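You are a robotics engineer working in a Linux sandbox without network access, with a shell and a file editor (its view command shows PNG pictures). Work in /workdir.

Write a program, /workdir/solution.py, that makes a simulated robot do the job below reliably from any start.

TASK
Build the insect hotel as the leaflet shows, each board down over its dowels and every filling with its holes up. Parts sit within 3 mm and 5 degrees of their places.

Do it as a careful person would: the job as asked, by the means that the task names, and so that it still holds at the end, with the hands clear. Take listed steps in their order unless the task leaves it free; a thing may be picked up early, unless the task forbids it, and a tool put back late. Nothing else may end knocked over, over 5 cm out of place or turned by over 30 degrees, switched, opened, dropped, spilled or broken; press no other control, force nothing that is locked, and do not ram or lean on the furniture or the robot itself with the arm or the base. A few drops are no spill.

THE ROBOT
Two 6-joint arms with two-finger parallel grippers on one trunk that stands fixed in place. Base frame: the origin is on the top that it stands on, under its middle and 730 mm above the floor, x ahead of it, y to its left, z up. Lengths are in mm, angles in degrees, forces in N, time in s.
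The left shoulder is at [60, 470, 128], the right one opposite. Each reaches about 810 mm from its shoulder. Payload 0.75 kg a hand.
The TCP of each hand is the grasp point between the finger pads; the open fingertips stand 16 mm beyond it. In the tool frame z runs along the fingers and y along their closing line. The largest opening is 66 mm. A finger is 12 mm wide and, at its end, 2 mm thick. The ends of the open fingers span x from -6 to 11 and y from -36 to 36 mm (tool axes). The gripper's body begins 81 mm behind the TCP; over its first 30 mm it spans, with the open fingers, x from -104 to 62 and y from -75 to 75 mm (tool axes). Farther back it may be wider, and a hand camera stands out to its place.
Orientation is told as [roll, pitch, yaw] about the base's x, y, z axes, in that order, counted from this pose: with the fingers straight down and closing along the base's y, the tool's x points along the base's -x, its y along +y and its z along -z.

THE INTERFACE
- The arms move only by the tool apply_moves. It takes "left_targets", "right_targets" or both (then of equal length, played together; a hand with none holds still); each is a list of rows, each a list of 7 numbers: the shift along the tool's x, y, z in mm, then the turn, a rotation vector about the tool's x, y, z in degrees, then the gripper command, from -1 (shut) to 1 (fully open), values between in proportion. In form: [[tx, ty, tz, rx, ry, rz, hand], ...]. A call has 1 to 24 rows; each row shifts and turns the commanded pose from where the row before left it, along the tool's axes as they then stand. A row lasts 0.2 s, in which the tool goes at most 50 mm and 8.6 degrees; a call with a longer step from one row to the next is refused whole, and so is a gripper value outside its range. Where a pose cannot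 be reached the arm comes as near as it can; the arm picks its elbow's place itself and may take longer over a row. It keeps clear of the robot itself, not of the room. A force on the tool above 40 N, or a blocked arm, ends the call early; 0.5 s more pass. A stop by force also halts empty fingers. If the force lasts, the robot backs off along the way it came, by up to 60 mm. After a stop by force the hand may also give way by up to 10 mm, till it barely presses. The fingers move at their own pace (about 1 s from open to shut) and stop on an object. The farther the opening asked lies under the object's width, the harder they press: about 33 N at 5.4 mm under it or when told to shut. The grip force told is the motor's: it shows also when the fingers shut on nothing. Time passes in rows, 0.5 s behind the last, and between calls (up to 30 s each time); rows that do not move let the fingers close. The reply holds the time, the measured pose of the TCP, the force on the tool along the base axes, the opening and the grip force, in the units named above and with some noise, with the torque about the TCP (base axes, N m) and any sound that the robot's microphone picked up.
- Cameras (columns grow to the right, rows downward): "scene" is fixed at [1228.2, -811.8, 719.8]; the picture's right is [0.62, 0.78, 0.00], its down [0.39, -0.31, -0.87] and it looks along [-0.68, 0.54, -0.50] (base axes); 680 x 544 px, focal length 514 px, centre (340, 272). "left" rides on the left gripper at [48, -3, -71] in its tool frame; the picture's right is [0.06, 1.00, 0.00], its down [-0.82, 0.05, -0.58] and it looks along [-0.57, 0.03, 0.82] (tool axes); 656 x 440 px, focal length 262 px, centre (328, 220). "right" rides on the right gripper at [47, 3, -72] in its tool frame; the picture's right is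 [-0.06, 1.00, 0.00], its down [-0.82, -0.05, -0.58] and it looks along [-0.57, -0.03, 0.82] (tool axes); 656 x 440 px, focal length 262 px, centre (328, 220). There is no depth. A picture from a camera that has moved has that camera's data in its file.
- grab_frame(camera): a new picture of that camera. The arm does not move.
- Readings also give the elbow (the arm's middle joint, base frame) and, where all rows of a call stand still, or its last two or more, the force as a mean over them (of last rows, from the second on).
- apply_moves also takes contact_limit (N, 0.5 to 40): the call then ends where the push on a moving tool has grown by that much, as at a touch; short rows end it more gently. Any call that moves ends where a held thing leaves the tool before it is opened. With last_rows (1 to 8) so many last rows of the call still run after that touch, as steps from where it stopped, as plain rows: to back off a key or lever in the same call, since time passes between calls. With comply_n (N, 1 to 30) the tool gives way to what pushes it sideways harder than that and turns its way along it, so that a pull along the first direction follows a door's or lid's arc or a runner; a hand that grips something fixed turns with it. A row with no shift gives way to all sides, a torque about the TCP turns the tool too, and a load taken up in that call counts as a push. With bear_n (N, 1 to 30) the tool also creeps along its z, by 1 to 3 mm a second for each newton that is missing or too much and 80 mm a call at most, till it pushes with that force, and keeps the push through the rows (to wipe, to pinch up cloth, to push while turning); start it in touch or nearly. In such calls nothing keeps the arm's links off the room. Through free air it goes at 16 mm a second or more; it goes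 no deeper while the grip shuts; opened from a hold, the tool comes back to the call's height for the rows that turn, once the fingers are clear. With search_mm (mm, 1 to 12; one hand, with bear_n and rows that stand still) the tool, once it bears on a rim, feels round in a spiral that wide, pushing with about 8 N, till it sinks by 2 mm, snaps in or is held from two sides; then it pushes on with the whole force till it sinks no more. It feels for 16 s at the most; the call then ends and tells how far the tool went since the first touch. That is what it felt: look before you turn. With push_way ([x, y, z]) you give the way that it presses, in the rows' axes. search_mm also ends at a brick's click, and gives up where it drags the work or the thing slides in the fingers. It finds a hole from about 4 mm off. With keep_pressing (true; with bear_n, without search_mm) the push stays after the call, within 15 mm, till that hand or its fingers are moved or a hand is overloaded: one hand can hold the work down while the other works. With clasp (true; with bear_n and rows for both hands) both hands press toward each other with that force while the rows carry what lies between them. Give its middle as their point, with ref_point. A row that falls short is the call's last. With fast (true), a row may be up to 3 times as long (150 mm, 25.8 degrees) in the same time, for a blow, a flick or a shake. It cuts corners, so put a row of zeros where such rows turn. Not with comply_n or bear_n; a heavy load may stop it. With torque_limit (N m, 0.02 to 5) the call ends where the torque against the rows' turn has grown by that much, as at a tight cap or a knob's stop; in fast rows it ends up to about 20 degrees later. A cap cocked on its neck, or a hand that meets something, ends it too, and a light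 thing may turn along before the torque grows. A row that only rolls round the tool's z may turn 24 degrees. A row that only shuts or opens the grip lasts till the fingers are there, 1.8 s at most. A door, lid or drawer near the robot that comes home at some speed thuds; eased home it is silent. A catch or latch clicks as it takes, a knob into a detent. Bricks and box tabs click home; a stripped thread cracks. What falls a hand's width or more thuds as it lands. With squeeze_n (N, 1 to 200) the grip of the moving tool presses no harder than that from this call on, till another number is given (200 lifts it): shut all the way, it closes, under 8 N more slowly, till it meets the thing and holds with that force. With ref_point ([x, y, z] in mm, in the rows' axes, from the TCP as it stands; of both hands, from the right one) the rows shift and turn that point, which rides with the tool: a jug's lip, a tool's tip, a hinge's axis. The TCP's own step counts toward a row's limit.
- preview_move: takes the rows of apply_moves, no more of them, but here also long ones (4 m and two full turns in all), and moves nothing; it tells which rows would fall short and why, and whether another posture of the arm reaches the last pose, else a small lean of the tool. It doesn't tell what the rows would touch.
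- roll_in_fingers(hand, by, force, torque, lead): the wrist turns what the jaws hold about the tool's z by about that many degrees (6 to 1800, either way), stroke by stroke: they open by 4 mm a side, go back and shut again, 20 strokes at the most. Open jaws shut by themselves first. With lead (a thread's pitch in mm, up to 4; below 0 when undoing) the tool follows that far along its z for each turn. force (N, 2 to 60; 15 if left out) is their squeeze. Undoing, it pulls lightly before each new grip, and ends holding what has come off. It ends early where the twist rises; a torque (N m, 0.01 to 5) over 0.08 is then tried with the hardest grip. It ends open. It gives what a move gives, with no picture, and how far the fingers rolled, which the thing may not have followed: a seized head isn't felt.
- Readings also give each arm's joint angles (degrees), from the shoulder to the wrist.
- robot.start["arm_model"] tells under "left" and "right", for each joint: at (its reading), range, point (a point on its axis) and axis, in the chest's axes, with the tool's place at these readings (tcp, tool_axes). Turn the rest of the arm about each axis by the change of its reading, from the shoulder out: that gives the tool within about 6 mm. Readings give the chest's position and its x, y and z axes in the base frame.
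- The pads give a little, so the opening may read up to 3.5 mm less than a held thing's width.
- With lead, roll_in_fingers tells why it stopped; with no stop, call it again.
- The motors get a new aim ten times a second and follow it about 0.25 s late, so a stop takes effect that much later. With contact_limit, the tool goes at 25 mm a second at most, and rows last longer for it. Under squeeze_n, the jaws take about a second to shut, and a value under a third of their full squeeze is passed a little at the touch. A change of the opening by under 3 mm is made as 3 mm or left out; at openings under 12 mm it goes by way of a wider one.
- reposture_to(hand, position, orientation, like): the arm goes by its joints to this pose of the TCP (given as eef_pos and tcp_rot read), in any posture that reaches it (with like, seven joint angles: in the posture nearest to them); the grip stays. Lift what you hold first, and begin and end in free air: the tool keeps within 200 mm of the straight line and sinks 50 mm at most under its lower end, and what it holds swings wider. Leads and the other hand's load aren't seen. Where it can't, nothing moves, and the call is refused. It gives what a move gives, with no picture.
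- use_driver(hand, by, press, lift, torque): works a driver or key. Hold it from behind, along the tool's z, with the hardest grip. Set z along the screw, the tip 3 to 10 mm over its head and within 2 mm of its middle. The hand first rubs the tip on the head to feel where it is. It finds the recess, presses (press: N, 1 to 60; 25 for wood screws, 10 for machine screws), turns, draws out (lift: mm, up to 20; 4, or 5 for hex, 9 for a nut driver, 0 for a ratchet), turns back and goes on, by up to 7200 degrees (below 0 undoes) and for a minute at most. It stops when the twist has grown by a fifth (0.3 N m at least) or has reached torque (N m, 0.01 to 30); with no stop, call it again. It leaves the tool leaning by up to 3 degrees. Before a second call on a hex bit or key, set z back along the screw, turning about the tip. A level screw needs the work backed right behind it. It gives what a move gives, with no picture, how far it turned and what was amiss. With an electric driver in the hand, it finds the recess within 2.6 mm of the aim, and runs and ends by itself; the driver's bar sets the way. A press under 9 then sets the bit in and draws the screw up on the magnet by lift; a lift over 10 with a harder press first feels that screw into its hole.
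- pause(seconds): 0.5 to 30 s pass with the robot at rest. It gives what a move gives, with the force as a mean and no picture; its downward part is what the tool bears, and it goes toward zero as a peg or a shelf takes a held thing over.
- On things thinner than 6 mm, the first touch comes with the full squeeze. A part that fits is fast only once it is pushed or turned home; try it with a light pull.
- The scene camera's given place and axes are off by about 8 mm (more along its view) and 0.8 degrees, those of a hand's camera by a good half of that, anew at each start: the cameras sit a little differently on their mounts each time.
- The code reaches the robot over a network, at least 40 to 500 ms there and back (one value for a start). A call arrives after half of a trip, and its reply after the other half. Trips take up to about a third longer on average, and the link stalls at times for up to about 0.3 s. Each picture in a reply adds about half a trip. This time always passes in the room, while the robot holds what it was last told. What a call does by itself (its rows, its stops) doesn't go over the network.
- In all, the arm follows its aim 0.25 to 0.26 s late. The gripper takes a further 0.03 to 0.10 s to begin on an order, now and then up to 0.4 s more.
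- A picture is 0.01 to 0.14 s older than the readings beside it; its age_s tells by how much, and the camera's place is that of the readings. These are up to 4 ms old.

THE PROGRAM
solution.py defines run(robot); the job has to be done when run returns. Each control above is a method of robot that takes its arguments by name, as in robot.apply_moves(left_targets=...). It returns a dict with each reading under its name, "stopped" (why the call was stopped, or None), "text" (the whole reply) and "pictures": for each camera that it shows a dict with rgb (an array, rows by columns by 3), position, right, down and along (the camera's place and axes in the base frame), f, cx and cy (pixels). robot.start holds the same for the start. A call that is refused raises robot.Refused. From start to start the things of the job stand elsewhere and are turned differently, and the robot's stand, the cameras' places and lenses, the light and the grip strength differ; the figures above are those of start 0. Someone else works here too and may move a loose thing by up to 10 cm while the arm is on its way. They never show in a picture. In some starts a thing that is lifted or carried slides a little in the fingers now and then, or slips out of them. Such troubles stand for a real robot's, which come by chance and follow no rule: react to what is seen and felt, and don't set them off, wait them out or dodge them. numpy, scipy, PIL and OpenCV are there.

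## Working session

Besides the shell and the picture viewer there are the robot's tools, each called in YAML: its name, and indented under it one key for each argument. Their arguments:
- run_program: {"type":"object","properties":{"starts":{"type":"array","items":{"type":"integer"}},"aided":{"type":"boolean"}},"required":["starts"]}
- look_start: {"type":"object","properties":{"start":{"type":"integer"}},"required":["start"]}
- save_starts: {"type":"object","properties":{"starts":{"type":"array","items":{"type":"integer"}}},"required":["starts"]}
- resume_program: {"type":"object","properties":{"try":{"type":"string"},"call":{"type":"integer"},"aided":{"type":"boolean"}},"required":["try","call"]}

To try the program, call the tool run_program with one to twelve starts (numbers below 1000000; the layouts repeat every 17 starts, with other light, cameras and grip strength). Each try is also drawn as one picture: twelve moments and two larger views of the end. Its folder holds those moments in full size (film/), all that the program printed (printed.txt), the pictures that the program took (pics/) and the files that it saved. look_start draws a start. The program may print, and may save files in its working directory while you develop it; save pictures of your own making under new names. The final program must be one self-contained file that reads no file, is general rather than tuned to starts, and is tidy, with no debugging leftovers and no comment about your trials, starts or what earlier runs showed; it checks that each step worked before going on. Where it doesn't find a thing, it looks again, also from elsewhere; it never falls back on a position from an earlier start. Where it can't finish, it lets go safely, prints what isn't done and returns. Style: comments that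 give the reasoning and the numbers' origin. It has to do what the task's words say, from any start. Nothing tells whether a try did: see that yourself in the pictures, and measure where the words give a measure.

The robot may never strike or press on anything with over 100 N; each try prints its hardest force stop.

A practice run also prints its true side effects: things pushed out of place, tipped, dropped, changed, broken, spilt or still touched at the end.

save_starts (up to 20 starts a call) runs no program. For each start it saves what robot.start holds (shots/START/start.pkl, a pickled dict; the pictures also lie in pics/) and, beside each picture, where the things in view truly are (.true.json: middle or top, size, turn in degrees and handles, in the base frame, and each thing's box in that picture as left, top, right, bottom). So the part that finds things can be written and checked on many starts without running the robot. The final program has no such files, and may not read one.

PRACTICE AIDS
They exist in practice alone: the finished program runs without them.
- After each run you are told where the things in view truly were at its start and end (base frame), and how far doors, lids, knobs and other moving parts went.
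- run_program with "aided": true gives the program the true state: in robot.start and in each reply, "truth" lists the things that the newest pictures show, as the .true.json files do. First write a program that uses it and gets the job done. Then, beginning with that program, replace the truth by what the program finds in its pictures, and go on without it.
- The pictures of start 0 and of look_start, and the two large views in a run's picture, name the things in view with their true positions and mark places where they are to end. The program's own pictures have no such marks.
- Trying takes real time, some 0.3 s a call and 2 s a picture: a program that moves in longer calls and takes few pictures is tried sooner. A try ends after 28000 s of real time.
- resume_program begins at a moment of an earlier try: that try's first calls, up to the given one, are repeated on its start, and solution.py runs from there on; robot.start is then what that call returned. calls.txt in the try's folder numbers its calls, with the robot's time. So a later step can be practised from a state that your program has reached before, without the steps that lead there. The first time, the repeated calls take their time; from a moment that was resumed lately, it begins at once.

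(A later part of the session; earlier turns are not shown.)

```bash
cd /workdir; cat src/45_sift.py src/50_move.py
```

```text
# ---------------------------------------------------------------------------------------------
# Finding a part that has fallen and may lean any way: many poses are tried at random against
# what the known things leave unexplained in the pictures, and the best ones are bred on.
# ---------------------------------------------------------------------------------------------

class Clues:
    """Maps of a view: how far the nearest unexplained edge of each direction is, and what the known things hide."""

    WAYS = 12

    def __init__(self, view, known):
        self.view = view
        h, w = view.hidden.shape
        depth, colour = view.cast(known, np.mgrid[:h:4, :w:4][::-1].reshape(2, -1).T + 1.5)
        cells = np.arange(h)[:, None] // 4 * math.ceil(w / 4) + np.arange(w) // 4
        self.depth, self.expected = np.float32(depth[cells]), np.float32(colour[cells])
        self.depth[view.hidden > 0] = 0
        self.depth[[0, -1]] = self.depth[:, [0, -1]] = 0
        light = 100 * np.log(cv2.GaussianBlur(view.rgb, (0, 0), 1) + 10)
        dx, dy = (cv2.Sobel(light, cv2.CV_32F, *d) for d in ((1, 0), (0, 1)))
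        # The thresholds are steps of about 4 and 7 % in any colour.
        rows, columns = np.nonzero(cv2.Canny(np.int16(10 * dx), np.int16(10 * dy), 100, 170, L2gradient=True))
        slope = (dx + 1j * dy)[rows, columns]
        ways = np.angle((slope**2).sum(1)) / (2 * np.pi) * self.WAYS
        marks = [view.marks(thing, [other for other in known if other is not thing], True) for thing in known]
        uv, across = (np.concatenate([mark[k] for mark in marks]) for k in (1, 2))
        self.far = np.empty((self.WAYS, h, w), np.float32)
        for k, far in enumerate(self.far):
            blank = np.ones((h, w), np.uint8)
            blank[tuple(np.compress(abs(wrap(ways - k, self.WAYS)) < 1, [rows, columns], 1))] = 0
            far[:] = cv2.distanceTransform(blank, cv2.DIST_L2, 3)
            old = np.zeros((h, w), np.uint8)
            for point, normal in zip(*(a[abs(wrap(bearing(across.T) - 15 * k, 180)) < 15] for a in (uv, across))):
                cv2.line(old, *(np.int32(point + side * normal[::-1] * [1, -1]) for side in (-4, 4)), 1, 5)
            # An edge that a known thing explains counts as neither for nor against.
            far[old > 0] = -1
        self.tints = tint(cv2.blur(view.rgb, (3, 3))) - np.float32(view.balance)

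    def paint(self, solid):
        """Sets the map of how much better the colours of this solid explain each pixel than those expected."""
        own = np.min([unlike(self.tints, paint) for paint in np.unique(solid.tints, axis=0)], 0)
        known = norm(self.tints[..., :2] - self.expected[..., :2], axis=2) / (0.04 + 0.1 * norm(self.expected[..., :2], axis=2))
        self.colour = np.clip(known - 1.2, 0, 1) * np.clip(2.5 - own, 0, 1) - np.clip(own - 2, 0, 1)

    def judge(self, R, t, edges, inner, slack):
        """The sum of the evidence for many poses of a solid, given as points of its edges and its inside."""
        back = inv(self.view.T).astype(np.float32)
        R, t = back[:3, :3] @ R, place(back, t).astype(np.float32)
        x, y, z = np.moveaxis(R @ np.r_[edges[:, 0], inner].T + t[..., None], 1, 0)
        z, (h, w), n = np.maximum(z, 1), self.depth.shape, len(edges)
        x, y = x / z, y / z
        at = (np.clip(self.view.f * y + self.view.c[1] + 0.5, 0, h - 1).astype(np.int32) * w
              + np.clip(self.view.f * x + self.view.c[0] + 0.5, 0, w - 1).astype(np.int32))
        free = self.depth.take(at) > z - 3
        eye = -(t[:, None] @ R)[:, 0]
        first, second = (eye @ edges[:, k].T > (edges[:, 0] * edges[:, k]).sum(1) for k in (2, 3))
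        shown = free[:, :n] & ((first ^ second) | first & ((edges[:, 2] * edges[:, 3]).sum(1) < 0.6))
        dx, dy, dz = np.moveaxis(R @ edges[:, 1].T, 1, 0)
        way = np.arctan2(x[:, :n] * dz - dx, dy - y[:, :n] * dz) * (self.WAYS / np.pi) + 2 * self.WAYS + 0.5
        far = self.far.take(way.astype(np.int32) % self.WAYS * (h * w) + at[:, :n])
        rim = np.where(far < 0, 0.2, np.maximum(1 - 1.5 * far / slack, -0.5))
        return (rim * shown).sum(1) / n + 0.4 * (self.colour.take(at[:, n:]) * free[:, n:]).mean(1)


def sift(clues, kind, known, centre, span):
    """A few poses near the centre that the clues speak for, best first."""
    solid, random = SHAPES[kind].solids[0], np.random.default_rng(0)
    edges = np.float32(solid.edges - np.outer([1, 0, 0, 0], solid.centre))
    corners = solid.points - solid.centre
    for clue in clues:
        clue.paint(solid)

    def scores(R, t, marks, slack):
        some = edges[random.permutation(len(edges))[:marks]] if kind in ROUND else edges[np.linspace(0, len(edges) - 1, marks).astype(int)]
        inner = np.float32(0.75 * some[::marks // 8, 0])
        total = np.concatenate([sum(clue.judge(np.float32(R[k:k + 5000]), t[k:k + 5000], some, inner, slack) for clue in clues)
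                                for k in range(0, len(R), 5000)])
        # It rests on something no higher than the hotel.
        low = (R[:, 2] @ corners.T).min(1) + t[:, 2]
        return total - 0.1 * np.maximum(np.maximum(-6 - low, low - 85), 0)

    t = np.array(grid(*(np.arange(-span, span, 8) + c for c in centre[:2]), 0))
    t = np.concatenate([t + z * Z for z in range(6, 120, 8)])
    # Its middle has to show its colour, or to be hidden.
    hull = sum(clue.judge(np.float32([np.eye(3)] * len(t)), t, edges[:1] * 0, np.zeros((1, 3), np.float32), 1) for clue in clues)
    weights = np.exp(np.clip(4 * hull, -9, 3)) * (depth_in(known, t) < 0)
    t = t[random.choice(len(t), 150000, p=weights / weights.sum())]
    R = Rotation.random(len(t), random).as_matrix()
    worth = scores(R, t, 32, 14)
    for keep, slack in zip(np.geomspace(6000, 100, 12).astype(int), np.geomspace(14, 3, 12)):
        best = np.argsort(-worth)[:keep]
        R, t = np.repeat(R[best], 8, 0), np.repeat(t[best], 8, 0)
        steps = random.normal(size=(len(t), 6)) * 0.45 * slack * (np.arange(len(t)) % 8 > 0)[:, None] * random.random((len(t), 1))
        R, t = R @ turn(steps[:, 3:] * 2 * [1.6, 1, 1]), t + steps[:, :3]
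        worth = scores(R, t, 48, slack).reshape(-1, 8)
        best = 8 * np.arange(len(worth)) + worth.argmax(1)
        R, t, worth = R[best], t[best], worth.max(1)
    found = []
    for k in np.argsort(-worth):
        T = pose(t[k] - R[k] @ solid.centre, R[k])
        if len(found) < 5 and all(KDTree(place(other, solid.points)).query(place(T, solid.points))[0].max() > 8 for other in found):
            found.append(T)
            WORTH.append(worth[k])
    return found
WORTH=[]


# ---------------------------------------------------------------------------------------------
# Moving an arm
# ---------------------------------------------------------------------------------------------

# Friction lets each joint trail its command by about this many degrees, whichever way it turns.
PLAY = np.array([0.22, 1.25, 0.55, 0.35, 0.45, 0.3])
# How stiff the joints are, in N mm a degree.
STIFFNESS = np.array([750, 3200, 3000, 200, 600, 200])
# The gripper's body as the task describes it, and the post in the middle of the robot.
OUTLINE = rectangle(166, 150) - [21, 0]
BODY = np.array([(*p, z) for a, b in zip(OUTLINE, np.roll(OUTLINE, 1, 0)) for p, _ in strokes(a, b, 9) for z in (-81, -111)]
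                + grid(np.linspace(-104, 62, 9), np.linspace(-75, 75, 9), -81))
CORNERS = np.array(grid((-104, 62), (-75, 75), -81) + grid((-1.4, 8.3), (0,), 16.7))
POST = Thing(Shape([prism(circle(52, 8), 0, 110, 'finger'), prism(circle(25, 8), 0, 900, 'finger', step=300)]), np.eye(4))


def finger_cloud():
    """Points all over a finger: its blade tapers from the carriage to the tip."""
    tip, root = np.array(FINGER_HULLS[0])[[0, 1, 3, 2]], np.array(FINGER_HULLS[0])[[4, 5, 7, 6]]
    rings = [tip + k * (root - tip) for k in (0, 0.08, 0.17, 0.28, 0.4, 0.55, 0.7, 0.85, 1)]
    carriage = [(x, y, z) for x in (-24, 0, 23) for y in (5, 20, 34) for z in (-50, -68)] + [(23, 28, -40)]
    return np.concatenate(rings + [(r + np.roll(r, 1, 0)) / 2 for r in rings] + [carriage])


FINGER = finger_cloud()


def hand_points(gap):
    return np.concatenate([BODY, *both_fingers(FINGER, gap)])


class Arm:
    """One arm, moved in true coordinates: its readings are corrected by what its camera saw."""

    def __init__(self, robot, side):
        self.robot, self.side = robot, side
        self.offsets = np.zeros(6)          # true joint angles minus read ones
        self.mount = MOUNT[side].copy()     # true place of the camera on the tool
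        self.fingers = None                 # the fit of the fingers that this place rests on
        self.balance = np.zeros(3)          # this camera's colour cast
        self.way = np.zeros(6)              # the way in which each joint turned last
        self.gap = WIDE                     # commanded opening
        self.held = None                    # the thing in the fingers, posed in the tool's frame
        self.read(robot.start)
        self.aim = self.q.copy()            # commanded joint angles
        self.told_mount = inv(self.T) @ camera_pose(robot.start['pictures'][side])

    def read(self, reply):
        # The pose is told ten times as finely as the joint angles, so they are derived from it.
        R = rot('ZYX', reply[self.side + '_tcp_rot'][::-1]) @ DOWN
        self.q = joints(self.side, pose(reply[self.side + '_eef_pos'], R))
        self.opening = reply[self.side + '_opening']
        self.force = np.array(reply[self.side + '_ft_force'])

    # --- What the arm can do ---

    def pose_at(self, q):
        return limb(self.side, q + self.offsets)[2]

    def joints_for(self, T):
        return joints(self.side, T) - self.offsets

    @property
    def T(self):
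        return self.pose_at(self.q)

    def heading(self, point):
        return bearing(np.asarray(point)[:2] - SHOULDER[self.side][:2])

    def strain(self, T, slack=0):
        """How awkward one or many tool poses are; infinite beyond a joint's range or under the bench top."""
        q = self.joints_for(T)
        low = (T[..., 2, :3] @ CORNERS.T).min(-1) + T[..., 2, 3]
        fine = ((LOWEST - slack < q) & (q < HIGHEST + slack)).all(-1) & (low > 1 - 2 * slack) & (outreach(q) > 110 - 4 * slack)
        stretched = np.maximum(LOWEST + 14 - q, 0)[..., [2, 4]].sum(-1)
        return np.where(fine, stretched + 0.04 * abs(q[..., [3, 5]]).sum(-1), np.inf)

    def reaches(self, T, slack=0):
        return np.isfinite(self.strain(T, slack))

    def clearance(self, q, things, gap=None, load=False):
        """The least distance of hand, links and, if asked, the held thing from the things and the bench."""
        elbow, wrist, T = limb(self.side, q + self.offsets)
        points = hand_points(self.gap or self.opening if gap is None else gap)
        if load and self.held:
            points = np.r_[points, place(self.held.T, self.held.shape.edges[::3, 0])]
        points = place(T, points)
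        # The links as balls. The upper arm runs straight up to its crank, 60 mm behind the elbow.
        crank = SHOULDER[self.side] + 300 * rot('ZY', (q + self.offsets)[:2])[:, 2]
        balls = np.concatenate([np.linspace(SHOULDER[self.side], crank, 12)[3:], np.linspace(elbow, wrist, 8),
                                np.linspace(wrist, T[:3, 3], 5)[1:2]])
        radii = np.array([28] * 7 + [45, 50, 58, 45] + [35] * 5 + [42, 42])
        return min(points[:, 2].min(), -depth_in(things, points).max(), (-depth_in(things, balls, 90) - radii).min())

    # --- Moves ---

    def send(self, aims, **options):
        """Commands these joint angles one after the other."""
        rows, here = [], limb(self.side, self.aim)[2]
        for aim in aims:
            size = twist_to(here, limb(self.side, aim)[2])
            # A row may go 50 mm and 8.6 degrees.
            parts = int(max(norm(size[:3]) / 44, norm(size[3:]) / 7.5, abs(aim - self.aim).max() / 9)) + 1
            for q in np.linspace(self.aim, aim, parts + 1)[1:]:
                there = limb(self.side, q)[2]
                rows.append([*map(float, offset(here, there)), float(2 * self.gap / WIDE - 1)])
                here = there
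            self.aim = np.array(aim)
        for first in range(0, len(rows), 24):
            try:
                reply = self.robot.apply_moves(**{self.side + '_targets': rows[first:first + 24]}, **options)
                self.read(reply)
                stopped = reply['stopped'] or ('out of reach' if 'out of reach' in reply['text'] else None)
            except self.robot.Refused as refusal:
                stopped = f'refused: {refusal}'
            if stopped:
                self.way, self.aim = np.zeros(6), self.q.copy()
                raise Trouble(f'the {self.side} arm stopped: {stopped}')

    def follow(self, path, rest=1, tie=1.0, push=None):
        """Leads the joints along a path, commanding each ahead by its play and by what a push needs.

        Rows are relative, so in free air this share of the miss at the end is taken to be the command's.
        """
        aims, last = [], self.q
        for q in path:
            self.way = np.where(abs(q - last) > 0.02, np.sign(q - last), self.way)
            if not aims and tie and abs(last + PLAY * self.way - self.aim).max() > 0.1:
                aims.append(last + PLAY * self.way)
            aims.append(q + PLAY * self.way + (0 if push is None else self.bend(q, push)))
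            last = q
        self.send(aims + aims[-1:] * rest)
        self.aim = self.aim + tie * (self.q + PLAY * self.way - self.aim)

    def levers(self, q):
        """How far each joint moves the fingertips, in mm a degree."""
        return np.array([place(self.pose_at(q + 0.1 * e), TIP) - place(self.pose_at(q), TIP) for e in np.eye(6)]) / 0.1

    def bend(self, q, force):
        """How far the joints give way when the tool pushes with this force."""
        return np.degrees(self.levers(q)) @ force / STIFFNESS

    def veer(self, shift):
        """A joint step for a small shift sideways. It spares shoulder and elbow, whose play would lift the hand."""
        return np.linalg.pinv(self.levers(self.q)[:, :2].T * [1, 0, 0, 1, 1, 0]) @ shift[:2]

    def line(self, A, B, step):
        twist = twist_to(A, B)
        n = int(max(norm(twist[:3]) / step, norm(twist[3:]) / (step / 5))) + 1
        return [self.joints_for(twisted(A, twist * (i + 1) / n)) for i in range(n)]

    def swing(self, a, b):
        twist = twist_to(self.pose_at(a), self.pose_at(b))
        n = int(max(norm(twist[:3]) / 36, norm(twist[3:]) / 6.3, abs(b - a).max() / 8)) + 1
        return list(np.linspace(a, b, n + 1)[1:])

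    def slide(self, T, step=12.0, **options):
        """Goes straight to a pose."""
        if not self.reaches(T, 8):
            raise Trouble(f'the {self.side} arm does not reach')
        self.follow(self.line(self.T, T, step), **options)

    def ascent(self, T, height):
        """Joint angles for lifting the tool; where the reach ends, the whole arm turns up about its shoulder."""
        path = [self.joints_for(T)]
        for z in np.linspace(0, height, int(height / 15) + 2)[1:]:
            if self.reaches(shifted(T, z * Z), 4):
                path.append(self.joints_for(shifted(T, z * Z)))
            else:
                short = T[2, 3] + z - self.pose_at(path[-1])[2, 3]
                path.append(path[-1] - np.eye(6)[1] * np.degrees(short / norm((T[:3, 3] - SHOULDER[self.side])[:2])))
        return path[1:]

    def above(self, T, height):
        return self.pose_at(self.ascent(T, height)[-1])

    def rise(self, height):
        self.follow(self.ascent(self.T, height))

    def raised(self, q, angle):
        """The whole arm turned up about its shoulder, but with the wrist kept away from the waist's axis."""
        up = q - angle * np.eye(6)[1]
        out = max(min(outreach(q), 150) - outreach(up), 0) * rot('Z', q[0] + self.offsets[0]) @ X
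        return np.clip(np.r_[self.joints_for(shifted(self.pose_at(up), out))[:3], q[3:]], LOWEST - 8, HIGHEST + 8)

    def travel(self, T, things, rest=2):
        """Swings to a pose, with the arm raised on the way by as much as it takes to stay clear."""
        a, b = self.q, self.joints_for(T)
        margin = min(25, self.clearance(a, things, load=True) - 1, self.clearance(b, things, load=True) - 1)
        routes = []
        for lift in (0, 4, 8, 14, 22, 32, 45, 60):
            stops = [a, b] if lift == 0 else [a, self.raised(a, lift), self.raised(b, lift), b]
            path = [q for u, v in zip(stops, stops[1:]) for q in self.swing(u, v)]
            routes.append((min(self.clearance(q, things, load=True) for q in path), path))
            if routes[-1][0] >= margin:
                break
        room, path = max(routes, key=lambda route: route[0])
        if room < min(margin, 3) - 3:
            raise Trouble(f'no clear way for the {self.side} arm')
        self.follow(path, rest)

    def settle(self, T, within, tries):
        """Comes to rest exactly at a pose, with every joint's play taken up for going on downward.

        As on a machine tool, each try backs off and comes in alike, so the last miss can be taken off.
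        A small miss is as much chance as bias, and only half of it is.
        """
        goal = self.joints_for(T)
        going = self.joints_for(shifted(T, -10 * Z)) - goal
        way = np.where(abs(going) > 0.05, np.sign(going), np.where(self.way == 0, 1, self.way))
        back = way * (0.15 + 0.35 * PLAY)
        for attempt in range(tries):
            if self.miss(T) < within and (self.way == way).all():
                break
            self.follow([goal - back, goal - back, goal - back / 2, goal], rest=2, tie=0.5 if attempt else 0.8)

    def miss(self, T):
        """How far the held thing's foot, or else the fingertips, are from where T puts them; height counts less."""
        points = place(self.held.T, self.held.shape.foot) if self.held else TIP[None]
        return norm((place(self.T, points) - place(T, points)) * [1, 1, 0.25], axis=1).max()

    def sink(self, depth, firmness=0):
        """Goes straight down from a settled pose for as long as the tool follows; tells whether it got there."""
        start, lead, force = self.T, self.aim - self.q, self.force[2]
        for down in np.linspace(0, depth, math.ceil(depth / 4) + 1)[1:]:
            aim = self.joints_for(shifted(start, -down * Z)) + lead
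            self.send([(self.aim + aim) / 2, aim, aim])
            # In free air the height scatters by 1 mm and the force by 1.5 N; a board swings in the fingers at 8 N.
            if max(self.T[2, 3] - (start[2, 3] - down), self.force[2] - force) > 4.5 + firmness:
                return False
        return True

    def relax(self):
        """Takes the strain out of the arm, so that it does not spring when it lets go."""
        self.send([self.q])
        self.way = np.zeros(6)

    def grip(self, gap, **options):
        self.gap = gap
        self.send([self.aim], **options)

    # --- Pictures ---

    def snap(self):
        """A picture, and the joint readings that go with it."""
        picture = self.robot.grab_frame(camera=self.side)['pictures'][self.side]
        self.q = joints(self.side, camera_pose(picture) @ inv(self.told_mount))
        return picture, self.q, self.opening

    def view(self, picture, q, opening):
        T = self.pose_at(q)
        view = View(picture, T @ self.mount, self.balance)
        for hull in FINGER_HULLS:
            for points in both_fingers(hull, opening):
                view.hide(place(T, points))
        return view

    def look(self):
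        return self.view(*self.snap())

    def vantage(self, target, distance, things, swing=0, tilt=0, spin=0):
        """The pose nearest to the wish from which the target shows just above the fingertips."""
        wishes = itertools.product((0, 8, 16, 24, 32, 40), (1, 0.6, 0.2), (1, 1.25, 1.6, 2))
        for more, part, times in sorted(wishes, key=lambda w: w[0] + 30 * (1 - w[1]) + 60 * (w[2] - 1)):
            R = rot('ZYZ', (self.heading(target) + part * swing, 180 - tilt - more, spin))
            T = pose(target - R @ place(self.mount, times * distance * unit((0, -0.25, 1))), R)
            if self.reaches(T, -4) and self.clearance(self.joints_for(T), things, load=True) > 25:
                return T
        return None
```

```bash
cd /workdir; cat src/55_plan.py
```

```text
# ---------------------------------------------------------------------------------------------
# Planning. The arms reach the whole bench only with the hand leaning outward, so a part may have to
# be put down and taken anew on its way, and the hotel is drawn towards the arm that works on it.
# ---------------------------------------------------------------------------------------------

def let_go_height(kind):
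    """The fingers have no room in a cell, so a filling is let go when it is at least this far in."""
    return 0 if kind in BOARDS else 28 if kind == 'log' else 22


class Grips:
    """The ways to pinch a kind of part: tool poses T in its frame, with widths and costs.

    Those that can put it into the hotel have a family; within one they differ only by the part's symmetry.
    """

    def __init__(self, kind):
        size, rows, families = SIZES[kind], [], {}
        frames = [rot('Z', yaw) for yaw in range(0, 360, 15 if kind in ROUND else 90)]
        for R in frames + ([] if kind in ROUND else [rot('X', 90), rot('X', -90)]):
            length, width, height = size if kind in ROUND else abs(size @ R).round(1)
            if width > WIDE - 1.5:
                continue
            middle = pose(size[2] / 2 * Z, R)
            for tilt, depth in itertools.product(range(-180, 180, 10), (14, 27)):
                way = rot('Y', -tilt) @ -Z
                inside = 0.5 / max(abs(way[0]) / length, abs(way[2]) / height)
                tip = -way * max(inside - depth, 0)
                if kind in ROUND:
                    tip[0] = 3 * way[0]     # past the axis, or the fingers would squeeze it out
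                rows.append((middle @ tool(tip, 0, tilt), width, 10 + 0.4 * norm(tip), -1))
            if R[2, 2] > 0.5 and (kind not in BOARDS or width == THICK):
                for tilt, x, depth, cost in self.pinches(kind, length):
                    tip = np.array([x + (kind in ROUND) * tilt / 15, 0, height / 2 - depth])
                    family = families.setdefault((width, tilt, cost), len(families))
                    rows.append((middle @ tool(tip, 0, tilt), width, 0.3 * abs(tilt - 20) + cost, family))
        self.T, self.width, self.cost, self.family = map(np.array, zip(*rows))

    @staticmethod
    def pinches(kind, length):
        """How to pinch a part's top: with what tilt, how far from its middle, how deep, and at what cost."""
        for tilt in range(0, 46, 5):
            if kind in BOARDS:
                # So near to its end that the camera sees that end down to its foot.
                near = min(min(34, 40 - tilt / 3) - length / 2, 0)
                yield from [(tilt, near, 15, 0), (tilt, near - 10, 15, 8), (tilt, near - 4, 9, 12)]
            else:
                yield from [(tilt, 0, 10, 0)] + [(tilt, -12, 10, 14)] * bool(kind not in ROUND and length > 30)


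GRIPS = {kind: Grips(kind) for kind in SIZES}
# At the end of its reach the hand may come at a part a little askew: the closing fingers square it.
SKEWS = np.array([0, 5, -5, 10, -10, 15, -15, 21, -21])
SKEWED = np.array([twisted(np.eye(4), np.r_[0, 0, 0, skew, 0, 0], TIP) for skew in SKEWS])


def open_for(width):
    """The boards stand close together; the leaflet's thin card is known least well."""
    return min(WIDE, width + (11 if width == THICK else 16 if width > THICK else 40))


def put_strain(arm, kind, T, slack=0):
    """The strain of lowering a part into the hotel, for the tool poses at which it would sit."""
    return np.maximum(*(arm.strain(shifted(T, lift * Z), slack) for lift in (let_go_height(kind), 70)))


@functools.cache
def fitting_grips(n):
    """The grips with which the hand has room among the earlier parts when it puts in the nth."""
    (kind, goal), grips = GOALS[n], GRIPS[GOALS[n][0]]
    earlier = [Thing(hotel_shape([Thing(SHAPES[kind], T) for kind, T in GOALS[:n]]), np.eye(4))]
    hands = shifted(goal, let_go_height(kind) * Z) @ grips.T
    return [g for g in np.flatnonzero(grips.family >= 0)
            if depth_in(earlier, place(hands[g], hand_points(grips.width[g] + 10))).max() < -2]


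def put_costs(arm, n, hotel, things):
    """The cost of putting in the nth part by each grip, with the hotel at this pose among these things."""
    (kind, goal), fit = GOALS[n], fitting_grips(n)
    hands, costs = hotel @ goal @ GRIPS[kind].T, np.full(len(GRIPS[kind].T), np.inf)
    costs[fit] = put_strain(arm, kind, hands[fit])
    tall = [thing for thing in things if thing.kind not in SIZES and thing.kind != 'mat']
    for g in np.flatnonzero(np.isfinite(costs)):
        room = arm.clearance(arm.joints_for(shifted(hands[g], let_go_height(kind) * Z)), tall, WIDE)
        costs[g] += np.inf if room < 8 else max(20 - room, 0)
    return costs


class Move:
    """A part is taken by a grip, with a skew, and put at T: in the hotel if this is its last move."""

    def __init__(self, part, cost, grip, skew, T, last):
        self.part, self.cost, self.grip, self.skew, self.T, self.last = part, cost, grip, skew, T, last


class Planner:
    """Finds a part's way to its goal, by way of resting poses at some free spots if need be."""

    def __init__(self, arm, part, goal, at_goal, spots, things):
        self.arm, self.part, self.goal, self.things = arm, part, goal, things
        self.grips = grips = GRIPS[part.kind]
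        self.twins = np.where(grips.family[:, None] == grips.family, at_goal, np.inf).argmin(1)
        self.rests = np.array([flat(*spot[:2], yaw, spot[2]) @ stance.rests[0] for spot in spots for stance in STANCES
                               if stance.kind == part.kind for yaw in range(0, 360, 20)]).reshape(-1, 4, 4)
        at_rest = np.full((len(self.rests), len(grips.T)), np.inf)
        for costs, rest in zip(at_rest, self.rests):
            level = abs(grips.T[:, :3, 1] @ rest[2, :3]) < 0.1
            holds = rest @ grips.T[level]
            costs[level] = (arm.strain(shifted(holds, -4 * Z)) + arm.strain(holds, -3)
                            + grips.cost[level] + 30 * (1 - rest[2, 2]))
        # Working back from the goal: the cost of going on from each resting pose and grip, with so many moves to come.
        self.onward = [np.where(grips.family[self.twins] == grips.family, at_goal[self.twins], np.inf)[None]]
        for _ in range(3):
            self.onward.append(at_rest + (at_rest + self.onward[-1].min(0, initial=np.inf)).min(1)[:, None])
        self.known = {}

    def room(self, T, g):
        return self.arm.clearance(self.arm.joints_for(T), self.things, open_for(self.grips.width[g]))

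    def leads_on(self, rest, g, moves):
        if not np.isfinite(self.onward[moves][rest, g]) or self.room(self.rests[rest] @ self.grips.T[g], g) < 5:
            return False
        if (rest, moves) not in self.known:
            self.known[rest, moves] = self.cheapest(self.rests[rest], moves - 1)
        return self.known[rest, moves] is not None

    def cheapest(self, T, moves):
        """The best move from this pose after which so many more are needed, or None."""
        grips, best = self.grips, None
        picks = (T @ grips.T)[:, None] @ SKEWED
        # Fingers that close at a slant have to lever the part off the bench.
        totals = (self.arm.strain(picks) + 1.5 * abs(SKEWS) + 40 * abs(picks[..., 2, 1]) + 1000 * moves
                  + (grips.cost + self.onward[moves].min(0, initial=np.inf))[:, None])
        for g, k in zip(*np.unravel_index(np.argsort(totals, None)[:500], totals.shape)):
            limit = best.cost if best else np.inf
            if totals[g, k] >= limit:
                break
            fingers = place(picks[g, k], np.concatenate(both_fingers(FINGER, open_for(grips.width[g]))))
            if depth_in([Thing(self.part.shape, T)], fingers).max() > -min(2, (WIDE - grips.width[g]) / 3):
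                continue
            room = self.room(picks[g, k], g)
            cost = totals[g, k] + 5 * max(6 - room, 0)
            if room > 1.2 and cost < limit:
                if moves == 0:
                    best = Move(self.part, cost, g, k, self.goal @ grips.T[self.twins[g]] @ inv(grips.T[g]), True)
                for rest in np.argsort(self.onward[moves][:, g])[:12] if moves else ():
                    if self.leads_on(rest, g, moves):
                        best = Move(self.part, cost, g, k, self.rests[rest], False)
                        break
        return best

    def first_move(self):
        return next(filter(None, (self.cheapest(self.part.T, moves) for moves in range(4))), None)


class Floor:
    """The bench from above: how far each point is from the things and from the bench's edge."""

    def __init__(self, centre, bench, things, overhang):
        self.plan = Plan(centre, 640, 5)
        taken = np.zeros(self.plan.xy.shape[:2], np.uint8)
        for thing in things:
            for solid in thing.shape.solids:
                self.paint(taken, place(thing.T, solid.points))
        for shoulder in SHOULDER.values():
            self.paint(taken, circle(110, 16, shoulder[:2]))
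        top = self.paint(np.zeros_like(taken), bench)
        self.room = np.minimum(self.distance(1 - taken), self.distance(top) - self.distance(1 - top) + overhang)

    def paint(self, image, points):
        return cv2.fillConvexPoly(image, cv2.convexHull(self.plan.cells(points).round().astype(np.int32)), 1)

    def distance(self, mask):
        return self.plan.cell * cv2.distanceTransform(mask, cv2.DIST_L2, 5) - self.plan.cell / 2

    def routes(self, T, outline, turning):
        """The poses to which an outline at T can be dragged, the cost of getting there, and each one's forerunner.

        The floor's centre is the point that it turns about. The grid has steps of 10 mm, which cost 10,
        and of 7.5 degrees, whose cost is given.
        """
        centre, steps, yaws = self.plan.corner + 640, np.arange(-36, 37), np.arange(48) * 7.5
        rim = np.array([p for a, b in zip(outline, np.roll(outline, 1, 0)) for p, _ in strokes(a, b, 10)] + list(outline))
        turned = np.array([twisted(T, np.r_[0, 0, 0, 0, 0, yaw], np.r_[centre, 0]) for yaw in yaws])
        room = np.full((48, 73, 73), np.inf)
        for layer, P in zip(room, turned):
            for column, row in self.plan.cells(place(P, np.c_[rim, 0 * rim[:, 0]])).round().astype(int):
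                np.minimum(layer, self.room[row - 72:row + 73:2, column - 72:column + 73:2], out=layer)
        free = np.pad(room[:, 1:-1, 1:-1] >= min(5, room[0, 36, 36]), ((0, 0), (1, 1), (1, 1)))
        number, nodes = np.cumsum(free).reshape(free.shape) - 1, np.argwhere(free)
        toll, links = 1 + (np.maximum(25 - room[free], 0) / 6)**2, []
        for step in itertools.product((-1, 0, 1), repeat=3):
            other = tuple(((nodes + step) % free.shape).T)
            here = np.flatnonzero(free[other])
            links.append((norm(np.multiply(step, (turning, 10, 10))) * toll[number[other][here]], here, number[other][here]))
        lengths, sources, ends = map(np.concatenate, zip(*links))
        cost, before = dijkstra(csr_matrix((lengths, (sources, ends)), (len(nodes),) * 2),
                                indices=number[0, 36, 36], return_predecessors=True)
        poses = turned[nodes[:, 0]]
        poses[:, :2, 3] += 10 * steps[nodes[:, :0:-1]]
        return poses, cost + 10 * toll, before


def hotel_handles(built):
    """Where the hotel can be held for dragging, as (tool pose, width, cost): by two dowels or by a wall."""
    handles = []
    for a, b in itertools.permutations(bare_dowels(built), 2):
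        if norm(a - b) < 51:
            for tilt in range(0, 56, 5):
                tip = np.r_[(a + b) / 2 + tilt / 30 * unit(b - a)[::-1] * [1, -1], THICK + 2 + tilt / 12]
                handles.append((tool(tip, bearing(b - a) - 90, tilt), norm(a - b) + 6))
    for part in built[:len(WALLS)]:
        length, _, height = SIZES[part.kind]
        for x, heading, tilt in itertools.product((-0.28, 0, 0.28) if length > 100 else (0,), (0, 180), range(0, 46, 5)):
            handles.append((part.T @ tool(np.array([x * length, 0, height - 15]), heading, tilt), THICK))
    hotel = [Thing(hotel_shape(built), np.eye(4))]
    return [(T, width, 0.1 * norm(T[:2, 3] - MIDDLE[:2]) - 10 * T[2, 2] + 500 * (width != THICK)) for T, width in handles
            if depth_in(hotel, place(T, hand_points(open_for(width)))).max() < -1.6]


def leaflet_handles():
    """The card is pinched by its faces, at its top edge."""
    return [(pose(R=rot('Y', -30)) @ tool(np.array([-1.5, y, 277]), heading, tilt), 3.0, 0.2 * abs(y) + 0.2 * abs(tilt))
            for y in range(-180, 181, 30) for heading in (90, -90) for tilt in range(-30, 46, 15)]
```

```bash
cd /workdir; sed -n 1,400p src/60_job.py
```

```text
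# ---------------------------------------------------------------------------------------------
# The job
# ---------------------------------------------------------------------------------------------

class Job:
    def __init__(self, robot):
        self.robot = robot
        self.left, self.right = Arm(robot, 'left'), Arm(robot, 'right')
        self.arm = self.right       # the arm at work; the other one is parked
        self.hotel = self.leaflet = None
        self.mats, self.loose = [], []
        self.places = []            # of the two mats, and where the hotel stood at first
        self.bench = None           # the corners of what is known to be bench top
        self.built = []             # the parts that are in place, posed in the hotel's frame
        self.todo = list(range(len(GOALS)))
        self.lost = None            # where a part was last before it went missing
        self.leaflet_home = None    # set while the leaflet is pushed aside
        self.failures = 0           # of the step at hand

    def scene(self, *without):
        things = [self.hotel, self.leaflet, POST, *self.mats, *self.loose]
        return [thing for thing in things if thing and thing not in without]

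    def middle(self):
        return place(self.hotel.T, MIDDLE)

    # --- Getting to know the bench ---

    def high(self, arm, heading, radius=400):
        """A pose above everything on the bench, with the upper arm upright."""
        return tool(SHOULDER[arm.side] * [1, 1, 0] + rot('Z', heading) @ (radius, 0, 315), heading, -4)

    def park(self, arm):
        T = self.high(arm, 15 if arm is self.left else -15, 330)
        if norm(arm.T[:3, 3] - T[:3, 3]) > 50:
            arm.travel(T, self.scene(), rest=0)

    def use(self, arm):
        self.park(self.left if arm is self.right else self.right)
        self.arm = arm

    def sight(self, arm, shot):
        """The hotel as one picture shows it, in the form that calibrate takes."""
        view = arm.view(*shot)
        fit = refit(self.hotel, [view], self.scene(), (8, 8, 8, 2, 2, 2)) if self.hotel else find_base(view, (450, 0))
        if fit.share > 0.5 and fit.count > (100 if self.hotel else 300):
            return arm, shot[1], inv(view.T) @ fit.T, fit.info
        return None

    def prepare(self):
        """Finds the back board, learns from it how arms and cameras truly stand, and maps the bench."""
        arms, shots, sightings = [self.right, self.left], [], []
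        self.hotel = self.leaflet = None
        for arm in arms:
            arm.offsets = np.zeros(6)
            arm.rise(max(1, 330 - arm.T[2, 3]))
            for aside in np.array((0, -14, 14, -28, 28)) + wrap(5 * self.failures, 14):
                arm.travel(self.high(arm, arm.heading((450, 0)) + aside, 400 + wrap(37 * self.failures, 100)), [POST])
                shots.append((arm, arm.snap()))
                arm.fingers = fit_fingers(shots[-1][1][0], MOUNT[arm.side], arm.opening)
                arm.mount = inv(arm.fingers.T)
                arm.balance = colour_cast(arm.view(*shots[-1][1]), (450, 0))
                sighting = self.sight(*shots[-1])
                if sighting:
                    sightings.append(sighting)
                    break
            else:
                raise Trouble('the back board is not to be seen')
            self.park(arm)
        self.hotel = Thing(BARE, calibrate(arms, sightings, arm.pose_at(sighting[1]) @ arm.mount @ sighting[2]), 'hotel')
        picture = self.robot.grab_frame(camera='scene')['pictures']['scene']
        room = View(picture, camera_pose(picture))
        room.balance = colour_cast(room, self.middle())
        views = [arm.view(*shot) for arm, shot in shots]
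        T, score = find_leaflet(views + [room], pose(self.middle() - 170 * X), 300, 90)
        self.leaflet = Thing(LEAFLET, T, 'leaflet')
        for arm in arms[::-1]:
            # Views that differ in distance, direction and wrist angles tell the joints' offsets apart.
            for distance, swing, tilt, spin in ((330, 40, 10, 0), (200, 50, 25, 0), (170, 0, 35, 25), (200, -50, 25, 0),
                                                (330, -40, 10, 0), (300, 0, 40, -25)):
                T = arm.vantage(self.middle(), distance, self.scene() + self.clutter(), swing, tilt, spin)
                if T is not None:
                    arm.travel(T, self.scene() + self.clutter())
                    shots.append((arm, arm.snap()))
                    sightings += filter(None, [self.sight(*shots[-1])])
            # In the mean of the pictures the fingers stand out against an even ground.
            pictures = [shot[0] for owner, shot in shots if owner is arm]
            mean = dict(pictures[0], rgb=np.mean([picture['rgb'] for picture in pictures], 0))
            arm.fingers = fit_fingers(mean, MOUNT[arm.side], arm.opening)
            self.hotel.T = calibrate(arms, sightings, self.hotel.T)
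            if sum(owner is arm for owner, *_ in sightings) < 4:
                raise Trouble(f'the {arm.side} camera sees the back board too seldom')
            if arm is self.left:
                self.park(arm)
        views = [arm.view(*shot) for arm, shot in shots]
        self.places = spot_mats(views + [room], self.middle())
        self.leaflet.T = find_leaflet(views, self.leaflet.T, *((60, 6) if score > 12 else (300, 90)))[0]
        return True

    def clutter(self):
        """Stands in for parts that have not been found yet: none is higher than this slab."""
        return [Thing(Shape([prism(rectangle(2000, 2000), 0, 70, 'bench', step=2000)]), flat(0, 0, 0))]

    def missing(self, kinds):
        counts = Counter(GOALS[n][0] for n in self.todo if GOALS[n][0] in kinds)
        return counts - Counter(part.kind for part in self.loose)

    def search(self, centre, kinds, mat=None):
        """Looks over the bench round a place, from ever more sides, till no part of these kinds is missing."""
        arm, views = min(self.left, self.right, key=lambda arm: norm(centre - SHOULDER[arm.side])), []
        self.use(arm)
        looks = [(-60, 110, -15), (-60, -110, 15), (70, -100, -30), (70, 100, 30), (-130, 0, 0), (140, 0, 0),
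                 (0, 190, 40), (0, -190, -40), (-20, 30, 70), (-20, -30, -70)]
        for count, (beyond, aside, swing) in enumerate(looks, 1):
            target = centre * [1, 1, 0] + rot('Z', arm.heading(centre)) @ (beyond, aside, 30)
            T = arm.vantage(target, 330 if count < 9 else 250, self.scene() + self.clutter(), swing)
            if T is not None:
                arm.travel(T, self.scene() + self.clutter())
                views.append(arm.look())
            if count < 4 or count % 2 or not views:
                continue
            if mat is not None and (found := find_mat(views, centre, mat)):
                self.mats.append(found)
                mat, centre = None, found.T[:3, 3]
            # More pictures may tell better, so all parts there are read anew.
            near = [part for part in self.loose if part.kind in kinds and norm(part.T[:3, 3] - centre) < 260]
            self.loose = [part for part in self.loose if part not in near]
            stances = [stance for stance in STANCES if stance.upright or stance.kind not in BOARDS or count > 6]
            for part in survey(views, self.missing(kinds), self.scene(), centre, 270, stances) + near:
                if self.missing(kinds)[part.kind] and all(overlap(part, other) < 4 for other in self.loose):
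                    reading = Reading(part.kind, part.T, views, self.scene())
                    if reading.count < 25 or reading.share > 0.5:
                        self.loose.append(part)
            if not self.missing(kinds):
                break

    def explore(self):
        """Finds the parts on their mats."""
        self.mats, self.places[2:] = [], [self.middle()]
        self.search(self.places[0], BOARDS, RACK)
        self.search(self.places[1], SIZES.keys() - BOARDS.keys(), TRAY)
        self.measure_bench()
        return True

    def measure_bench(self):
        """The two mats lie along the bench, which reaches at least as far as things and arms stand on it."""
        points = np.concatenate([place(thing.T, thing.shape.solids[0].points)[:, :2] for thing in self.scene()]
                                + [circle(100, 12, shoulder[:2]) for shoulder in SHOULDER.values()])
        axes = rot('Z', bearing(self.places[1] - self.places[0]))[:2, :2]
        self.bench = np.array(list(itertools.product(*np.sort(points @ axes, 0)[[0, -1]].T))) @ axes.T

    def find(self, kind):
        """Searches for a missing part: where the parts stood, at the hotel, then all round."""
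        ring = [centre + np.r_[way, 0] for centre in self.places[:2] for way in circle(220, 4)]
        mats = self.places[:2] if kind in BOARDS else self.places[1::-1]
        for centre in mats + [self.middle()] + ring:
            self.search(centre, SIZES)
            if any(part.kind == kind for part in self.loose):
                return
        raise Trouble(f'no {kind} is to be found')

    def locate(self, thing):
        """Finds the hotel or the leaflet anew."""
        centre = place(thing.T, thing.shape.solids[0].centre)
        for arm, distance, swing in itertools.product((self.arm, self.left, self.right), (300, 420), (0, 35, -35)):
            T = arm.vantage(centre, distance + 100 * (thing is self.leaflet), self.scene() + self.clutter(), swing)
            if T is None or self.arm.held:
                continue
            self.use(arm)
            arm.gap = WIDE
            arm.travel(T, self.scene() + self.clutter())
            if thing is self.leaflet:
                T, score = find_leaflet([arm.look()], thing.T, 130, 21)
                found = score > 12
            else:
                fit = hunt(thing, arm.look(), self.scene())
                T, found = fit.T, fit.share > 0.5 and fit.count > 40
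            if found:
                thing.T = T
                return
        raise Trouble(f'the {thing.kind} is not to be found')

    # --- Taking and putting down ---

    def confirm(self, arm, part):
        """Looks at a part from either side, where it shows better than from over it; tells whether it is there."""
        views = self.side_views(arm, place(part.T, part.shape.solids[0].centre), 210, self.scene(), 45)
        fit = refit(part, views, self.scene(), leeway(part.T, 5, 2.5, 8), 2, 0.4)
        if fit.share < 0.55 or fit.count < 25 or self.clashes(part, fit.T):
            return False
        part.T, part.faint = fit.T, True
        return True

    def forget(self, part):
        self.loose.remove(part)
        self.lost = part.T[:3, 3]

    def clashes(self, thing, T):
        return any(overlap(Thing(thing.shape, T), other) > 4.5 for other in self.loose if other is not thing)

    def review(self, arm, thing, neighbours):
        """Measures a thing, and if asked those next to it, from where the hand is now."""
        view = arm.look()
        if thing is self.leaflet:
            thing.T = find_leaflet([view], thing.T, 100, 6)[0]
            return
        lean = 0.7 if thing.kind not in SIZES or thing.kind in BOARDS and thing.T[2, 2] > 0.995 else 2.5
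        fit = refit(thing, [view], self.scene(), leeway(thing.T, 4, lean, 3), 2, 0.4 * (thing in self.loose))
        if fit.count < 20 or fit.share < 0.45 and thing.faint:
            return
        if fit.share < 0.45 or self.clashes(thing, fit.T):
            if thing in self.loose and (thing.faint or not self.confirm(arm, thing)):
                self.forget(thing)
            raise Trouble(f'the {thing.kind} does not show where it was')
        thing.T = fit.T
        if thing in self.loose:
            T = righted(Reading(thing.kind, fit.T, [view], self.scene(thing)), [view], self.scene(thing)).thing.T
            if T[:3, 2] @ fit.T[:3, 2] < 0.5:
                thing.T = T
                raise Trouble(f'the {thing.kind} has its holes elsewhere')
        for other in self.loose if neighbours else ():
            if other is not thing and norm(other.T[:3, 3] - thing.T[:3, 3]) < 110:
                fit = Fit(other, [view], self.scene(), leeway(other.T, 4, 1, 2))
                if fit.share > 0.6 and fit.count > 30:
                    other.T = fit.T

    def seize(self, arm, thing, grip, width):
        """Shuts the fingers on a thing, with the tool at this pose in the thing's frame."""
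        self.use(arm)
        # Where there is room, the fingers open wider.
        q = arm.joints_for(thing.T @ grip)
        wide = min(open_for(width) + 24, WIDE)
        arm.gap = wide if thing in self.loose and arm.clearance(q, self.scene(thing), wide) > 8 else open_for(width)
        top = max(place(thing.T, solid.points)[:, 2].max() for solid in thing.shape.solids)
        over = min(top - place(thing.T @ grip, TIP)[2], 35) + 8
        for far in (True, False):
            T = arm.above(thing.T @ grip, over + 12 + 18 * far)
            # The camera looks ahead of the fingers, so for a wider view the hand draws back along them.
            options = [nudged(T, np.r_[-40 * Z, 0, 0, 0]), arm.above(T, 35)] * far + [T]
            arm.travel(next((T for T in options if arm.reaches(T, 4) and arm.clearance(arm.joints_for(T), self.scene()) > 10), T),
                       self.scene())
            self.review(arm, thing, far)
            T = thing.T @ grip
            if not arm.reaches(T, 6) or arm.clearance(arm.joints_for(T), self.scene()) < -2.5:
                raise Trouble(f'the {thing.kind} needs another grip')
        arm.settle(arm.above(T, over), 1.2, 3)
        arm.slide(T, 8, tie=0.5)
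        arm.settle(T, 1.5, 2)
        # Reeds in a card sleeve are not to be crushed.
        arm.grip(0, squeeze_n=18 if thing.kind == 'reeds' else 200)
        if not max(width - 4.5, 1.5) < arm.opening < width + 3:
            if thing.faint:
                self.forget(thing)
            raise Trouble(f'the fingers missed the {thing.kind}')

    def take(self, arm, part, g, k):
        grips = GRIPS[part.kind]
        self.seize(arm, part, grips.T[g] @ SKEWED[k], grips.width[g])
        # The fingers centre and square the part; only the misses in their own plane remain.
        miss = offset(part.T @ grips.T[g] @ SKEWED[k], arm.T) * [1, 0, 1, 0, 1, 0]
        self.loose.remove(part)
        arm.held = Thing(IN_HAND[part.kind], inv(nudged(grips.T[g], miss)), part.kind)
        arm.rise(90)

    def watch(self, arm, spread):
        """Measures how the held part lies in the fingers; gives the picture, the part as it shows, and how well."""
        view, held = arm.look(), arm.held
        # It can slide and swing between the pads, but hardly move across them.
        normal, fits = abs(held.T[1, :3]), []
        for swing in (0, 10, -10, 20, -20, 32, -32):
            part = Thing(held.shape, arm.T @ twisted(held.T, np.r_[0, 0, 0, swing * Y], TIP - 7 * Z), held.kind)
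            fit = refit(part, [view], self.scene(), spread * np.r_[3 - 2 * normal, 1 + 3 * normal], 3 / spread, 0.4)
            fits.append((fit.worth - 4 * bool(swing), fit))
            if fits[0][1].share > (0.8 if spread == 1 else 0.6):
                break
        fit = max(fits, key=lambda f: f[0])[1]
        part.T, held.T = fit.T, inv(arm.T) @ fit.T
        return view, part, fit.share > 0.4 or fit.count < 25

    def let_go(self, arm):
        arm.relax()
        arm.grip(min(WIDE, arm.opening + 10))
        arm.held = None

    def spots(self, arm, part):
        """Some free and level places within easy reach, at which a part can be put down."""
        things = [thing for thing in self.scene(part) if thing.kind != 'mat']
        floor, need = Floor(SHOULDER[arm.side], self.bench, things, -5), SIZES[part.kind].max() / 2 + 14
        points = np.pad(floor.plan.xy, ((0, 0), (0, 0), (0, 1)), constant_values=MAT / 2)
        on_mat = np.zeros(floor.room.shape, np.uint8)
        for mat in self.mats:
            floor.paint(on_mat, place(mat.T, mat.shape.foot))
        level = np.maximum(floor.distance(on_mat), floor.distance(1 - on_mat)) > need
        points[..., 2] = MAT * on_mat
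        worth = np.minimum(floor.room, need + 60) - 0.2 * abs(norm(points - SHOULDER[arm.side] * [1, 1, 0], axis=2) - 440)
        # Pine shows better against a mat than against the bench.
        worth += 50 * on_mat
        worth[~level | (floor.room < need + 10)] = -np.inf
        found = []
        while len(found) < 4 and np.isfinite(worth.max()):
            found.append(points[np.unravel_index(worth.argmax(), worth.shape)])
            worth[norm(points - found[-1], axis=2) < 90] = -np.inf
        return found

    def set_down(self, arm, T):
        """Puts the held part down on the bench at this pose."""
        arm.travel(arm.above(T @ inv(arm.held.T), 70), self.scene())
        self.watch(arm, 1)
        arm.slide(shifted(T, 17 * Z) @ inv(arm.held.T))
        arm.settle(shifted(T, 15 * Z) @ inv(arm.held.T), 1.5, 2)
        arm.sink(32)
        part = Thing(SHAPES[arm.held.kind], shifted(T, [0, 0, (arm.T @ arm.held.T)[2, 3] - T[2, 3]]), arm.held.kind)
        self.let_go(arm)
        self.loose.append(part)
        arm.rise(70)

    # --- Building ---

    def entry(self, kind, goal):
        """The small shift at which a part passes its neighbours with the most room, and how high they are."""
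        edges = SHAPES[kind].edges[:, 0]
        rim = place(goal, np.r_[edges[edges[:, 2] < 1], SHAPES[kind].foot]) + 40 * Z
        near = [part for part in self.built if depth_in([part], rim).max() > -7]
        shifts = np.pad(Plan((0, 0), 4, 0.25).xy.reshape(-1, 1, 2), ((0, 0), (0, 0), (0, 1)))
        crowding = 0.03 * norm(shifts[:, 0], axis=1)
        for part in near:
            crowding += np.exp(depth_in([part], (rim + shifts).reshape(-1, 3)).reshape(len(shifts), -1).max(1) / 1.2)
        return shifts[crowding.argmin(), 0], max([SIZES[part.kind][2] for part in near], default=0)

    def track(self, view, hiding, anew=True):
        """Places the hotel by a picture in which these things may hide some of it.

        While the arm keeps its posture, the hotel can only slide; that helps where little of it shows.
        """
        things = self.scene() + hiding
        fit = refit(self.hotel, [view], things, (2, 2, 1.5, 0.4, 0.4, 0.7) if anew else (1.5, 1.5, 0.12, 0.06, 0.06, 0.6))
        if fit.share < 0.6:
            other = hunt(self.hotel, view, things)
            if other.share * min(other.count, fit.count) > (fit.share + 0.08) * fit.count:
                fit = other
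        if fit.share < 0.3:
            raise Trouble('the hotel is not where it was')
        self.hotel.T = fit.T

    def aim(self, arm, touched=False, anew=False):
        """Measures the held part and the hotel in one picture; gives the height of the part's foot over the floor."""
        view, part, seen = self.watch(arm, 1 if touched or anew else 0.2)
        if not seen:
            raise Trouble(f'the {part.kind} does not show in the fingers as it should')
        self.track(view, [part], anew)
        return place(inv(self.hotel.T) @ part.T, part.shape.foot)[:, 2].max() - THICK

    def holding(self, arm, T, shift=0):
        """The tool pose that brings the held part to this pose in the hotel's frame."""
        return self.hotel.T @ shifted(T, shift * np.ones(3)) @ inv(arm.held.T)

    def hover(self, arm, T, touched):
        """Takes the held part to a pose in the hotel's frame and measures anew; tells whether it got about there."""
        arm.slide(self.holding(arm, T))
        self.aim(arm, touched)
        foot = arm.held.shape.foot
        return norm(place(arm.T @ arm.held.T, foot) - place(self.hotel.T @ T, foot), axis=1).max() < 9

    def peck(self, arm, T, top, bottom):
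        """Lowers the held part upright. The arm scatters by about as much as the fit allows, so it may take some tries."""
        for attempt in range(7):
            if not self.hover(arm, shifted(T, (top + 2) * Z), attempt > 0):
                break
            feel = rot('Z', 137.5 * attempt) @ X * 0.15 * max(attempt - 2, 0)
            arm.settle(self.holding(arm, T, top * Z + feel), 0.4, 4)
            if arm.sink(top - bottom, attempt) and self.aim(arm, touched=True) < bottom + 6:
                return True
        return False

    def guide(self, arm, goal):
        """The way to the walls that can guide the held part in, and its pose when it touches them.

        That works best towards the robot, so in a cell that place is kept free till the last.
        """
        kind, shoulder = arm.held.kind, place(inv(self.hotel.T), SHOULDER[arm.side]) * [1, 1, 0]
        if kind == 'log':
            return 1.4 * Y, shifted(goal, 2.5 * Y)
        if kind in BOARDS:
            way = goal[:3, 0] * np.sign(goal[:3, 0] @ shoulder)
            return way, shifted(goal, way)
        cell = 33 * np.sign(goal[:3, 3]) * [1, 1, 0]
        free = [GOALS[n][1][:3, 3] for n in self.todo if GOALS[n][0] == kind and norm(GOALS[n][1][:3, 3] - cell) < 27]
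        spot = min(free, key=lambda spot: norm(spot - shoulder))
        way = np.sign(spot - cell + 0.001 * (shoulder - cell)) * [1, 1, 0]
        return way, shifted(goal, spot - goal[:3, 3] + 0.5 * way)

    def lean_in(self, arm, goal, rim):
        """Starts the held part between walls of this height that leave it about a millimetre to spare.

        It dips in with one corner, is drawn against the walls there and rights itself as it goes down.
        """
        way, start = self.guide(arm, goal)
        foot = place(start, arm.held.shape.foot)
```

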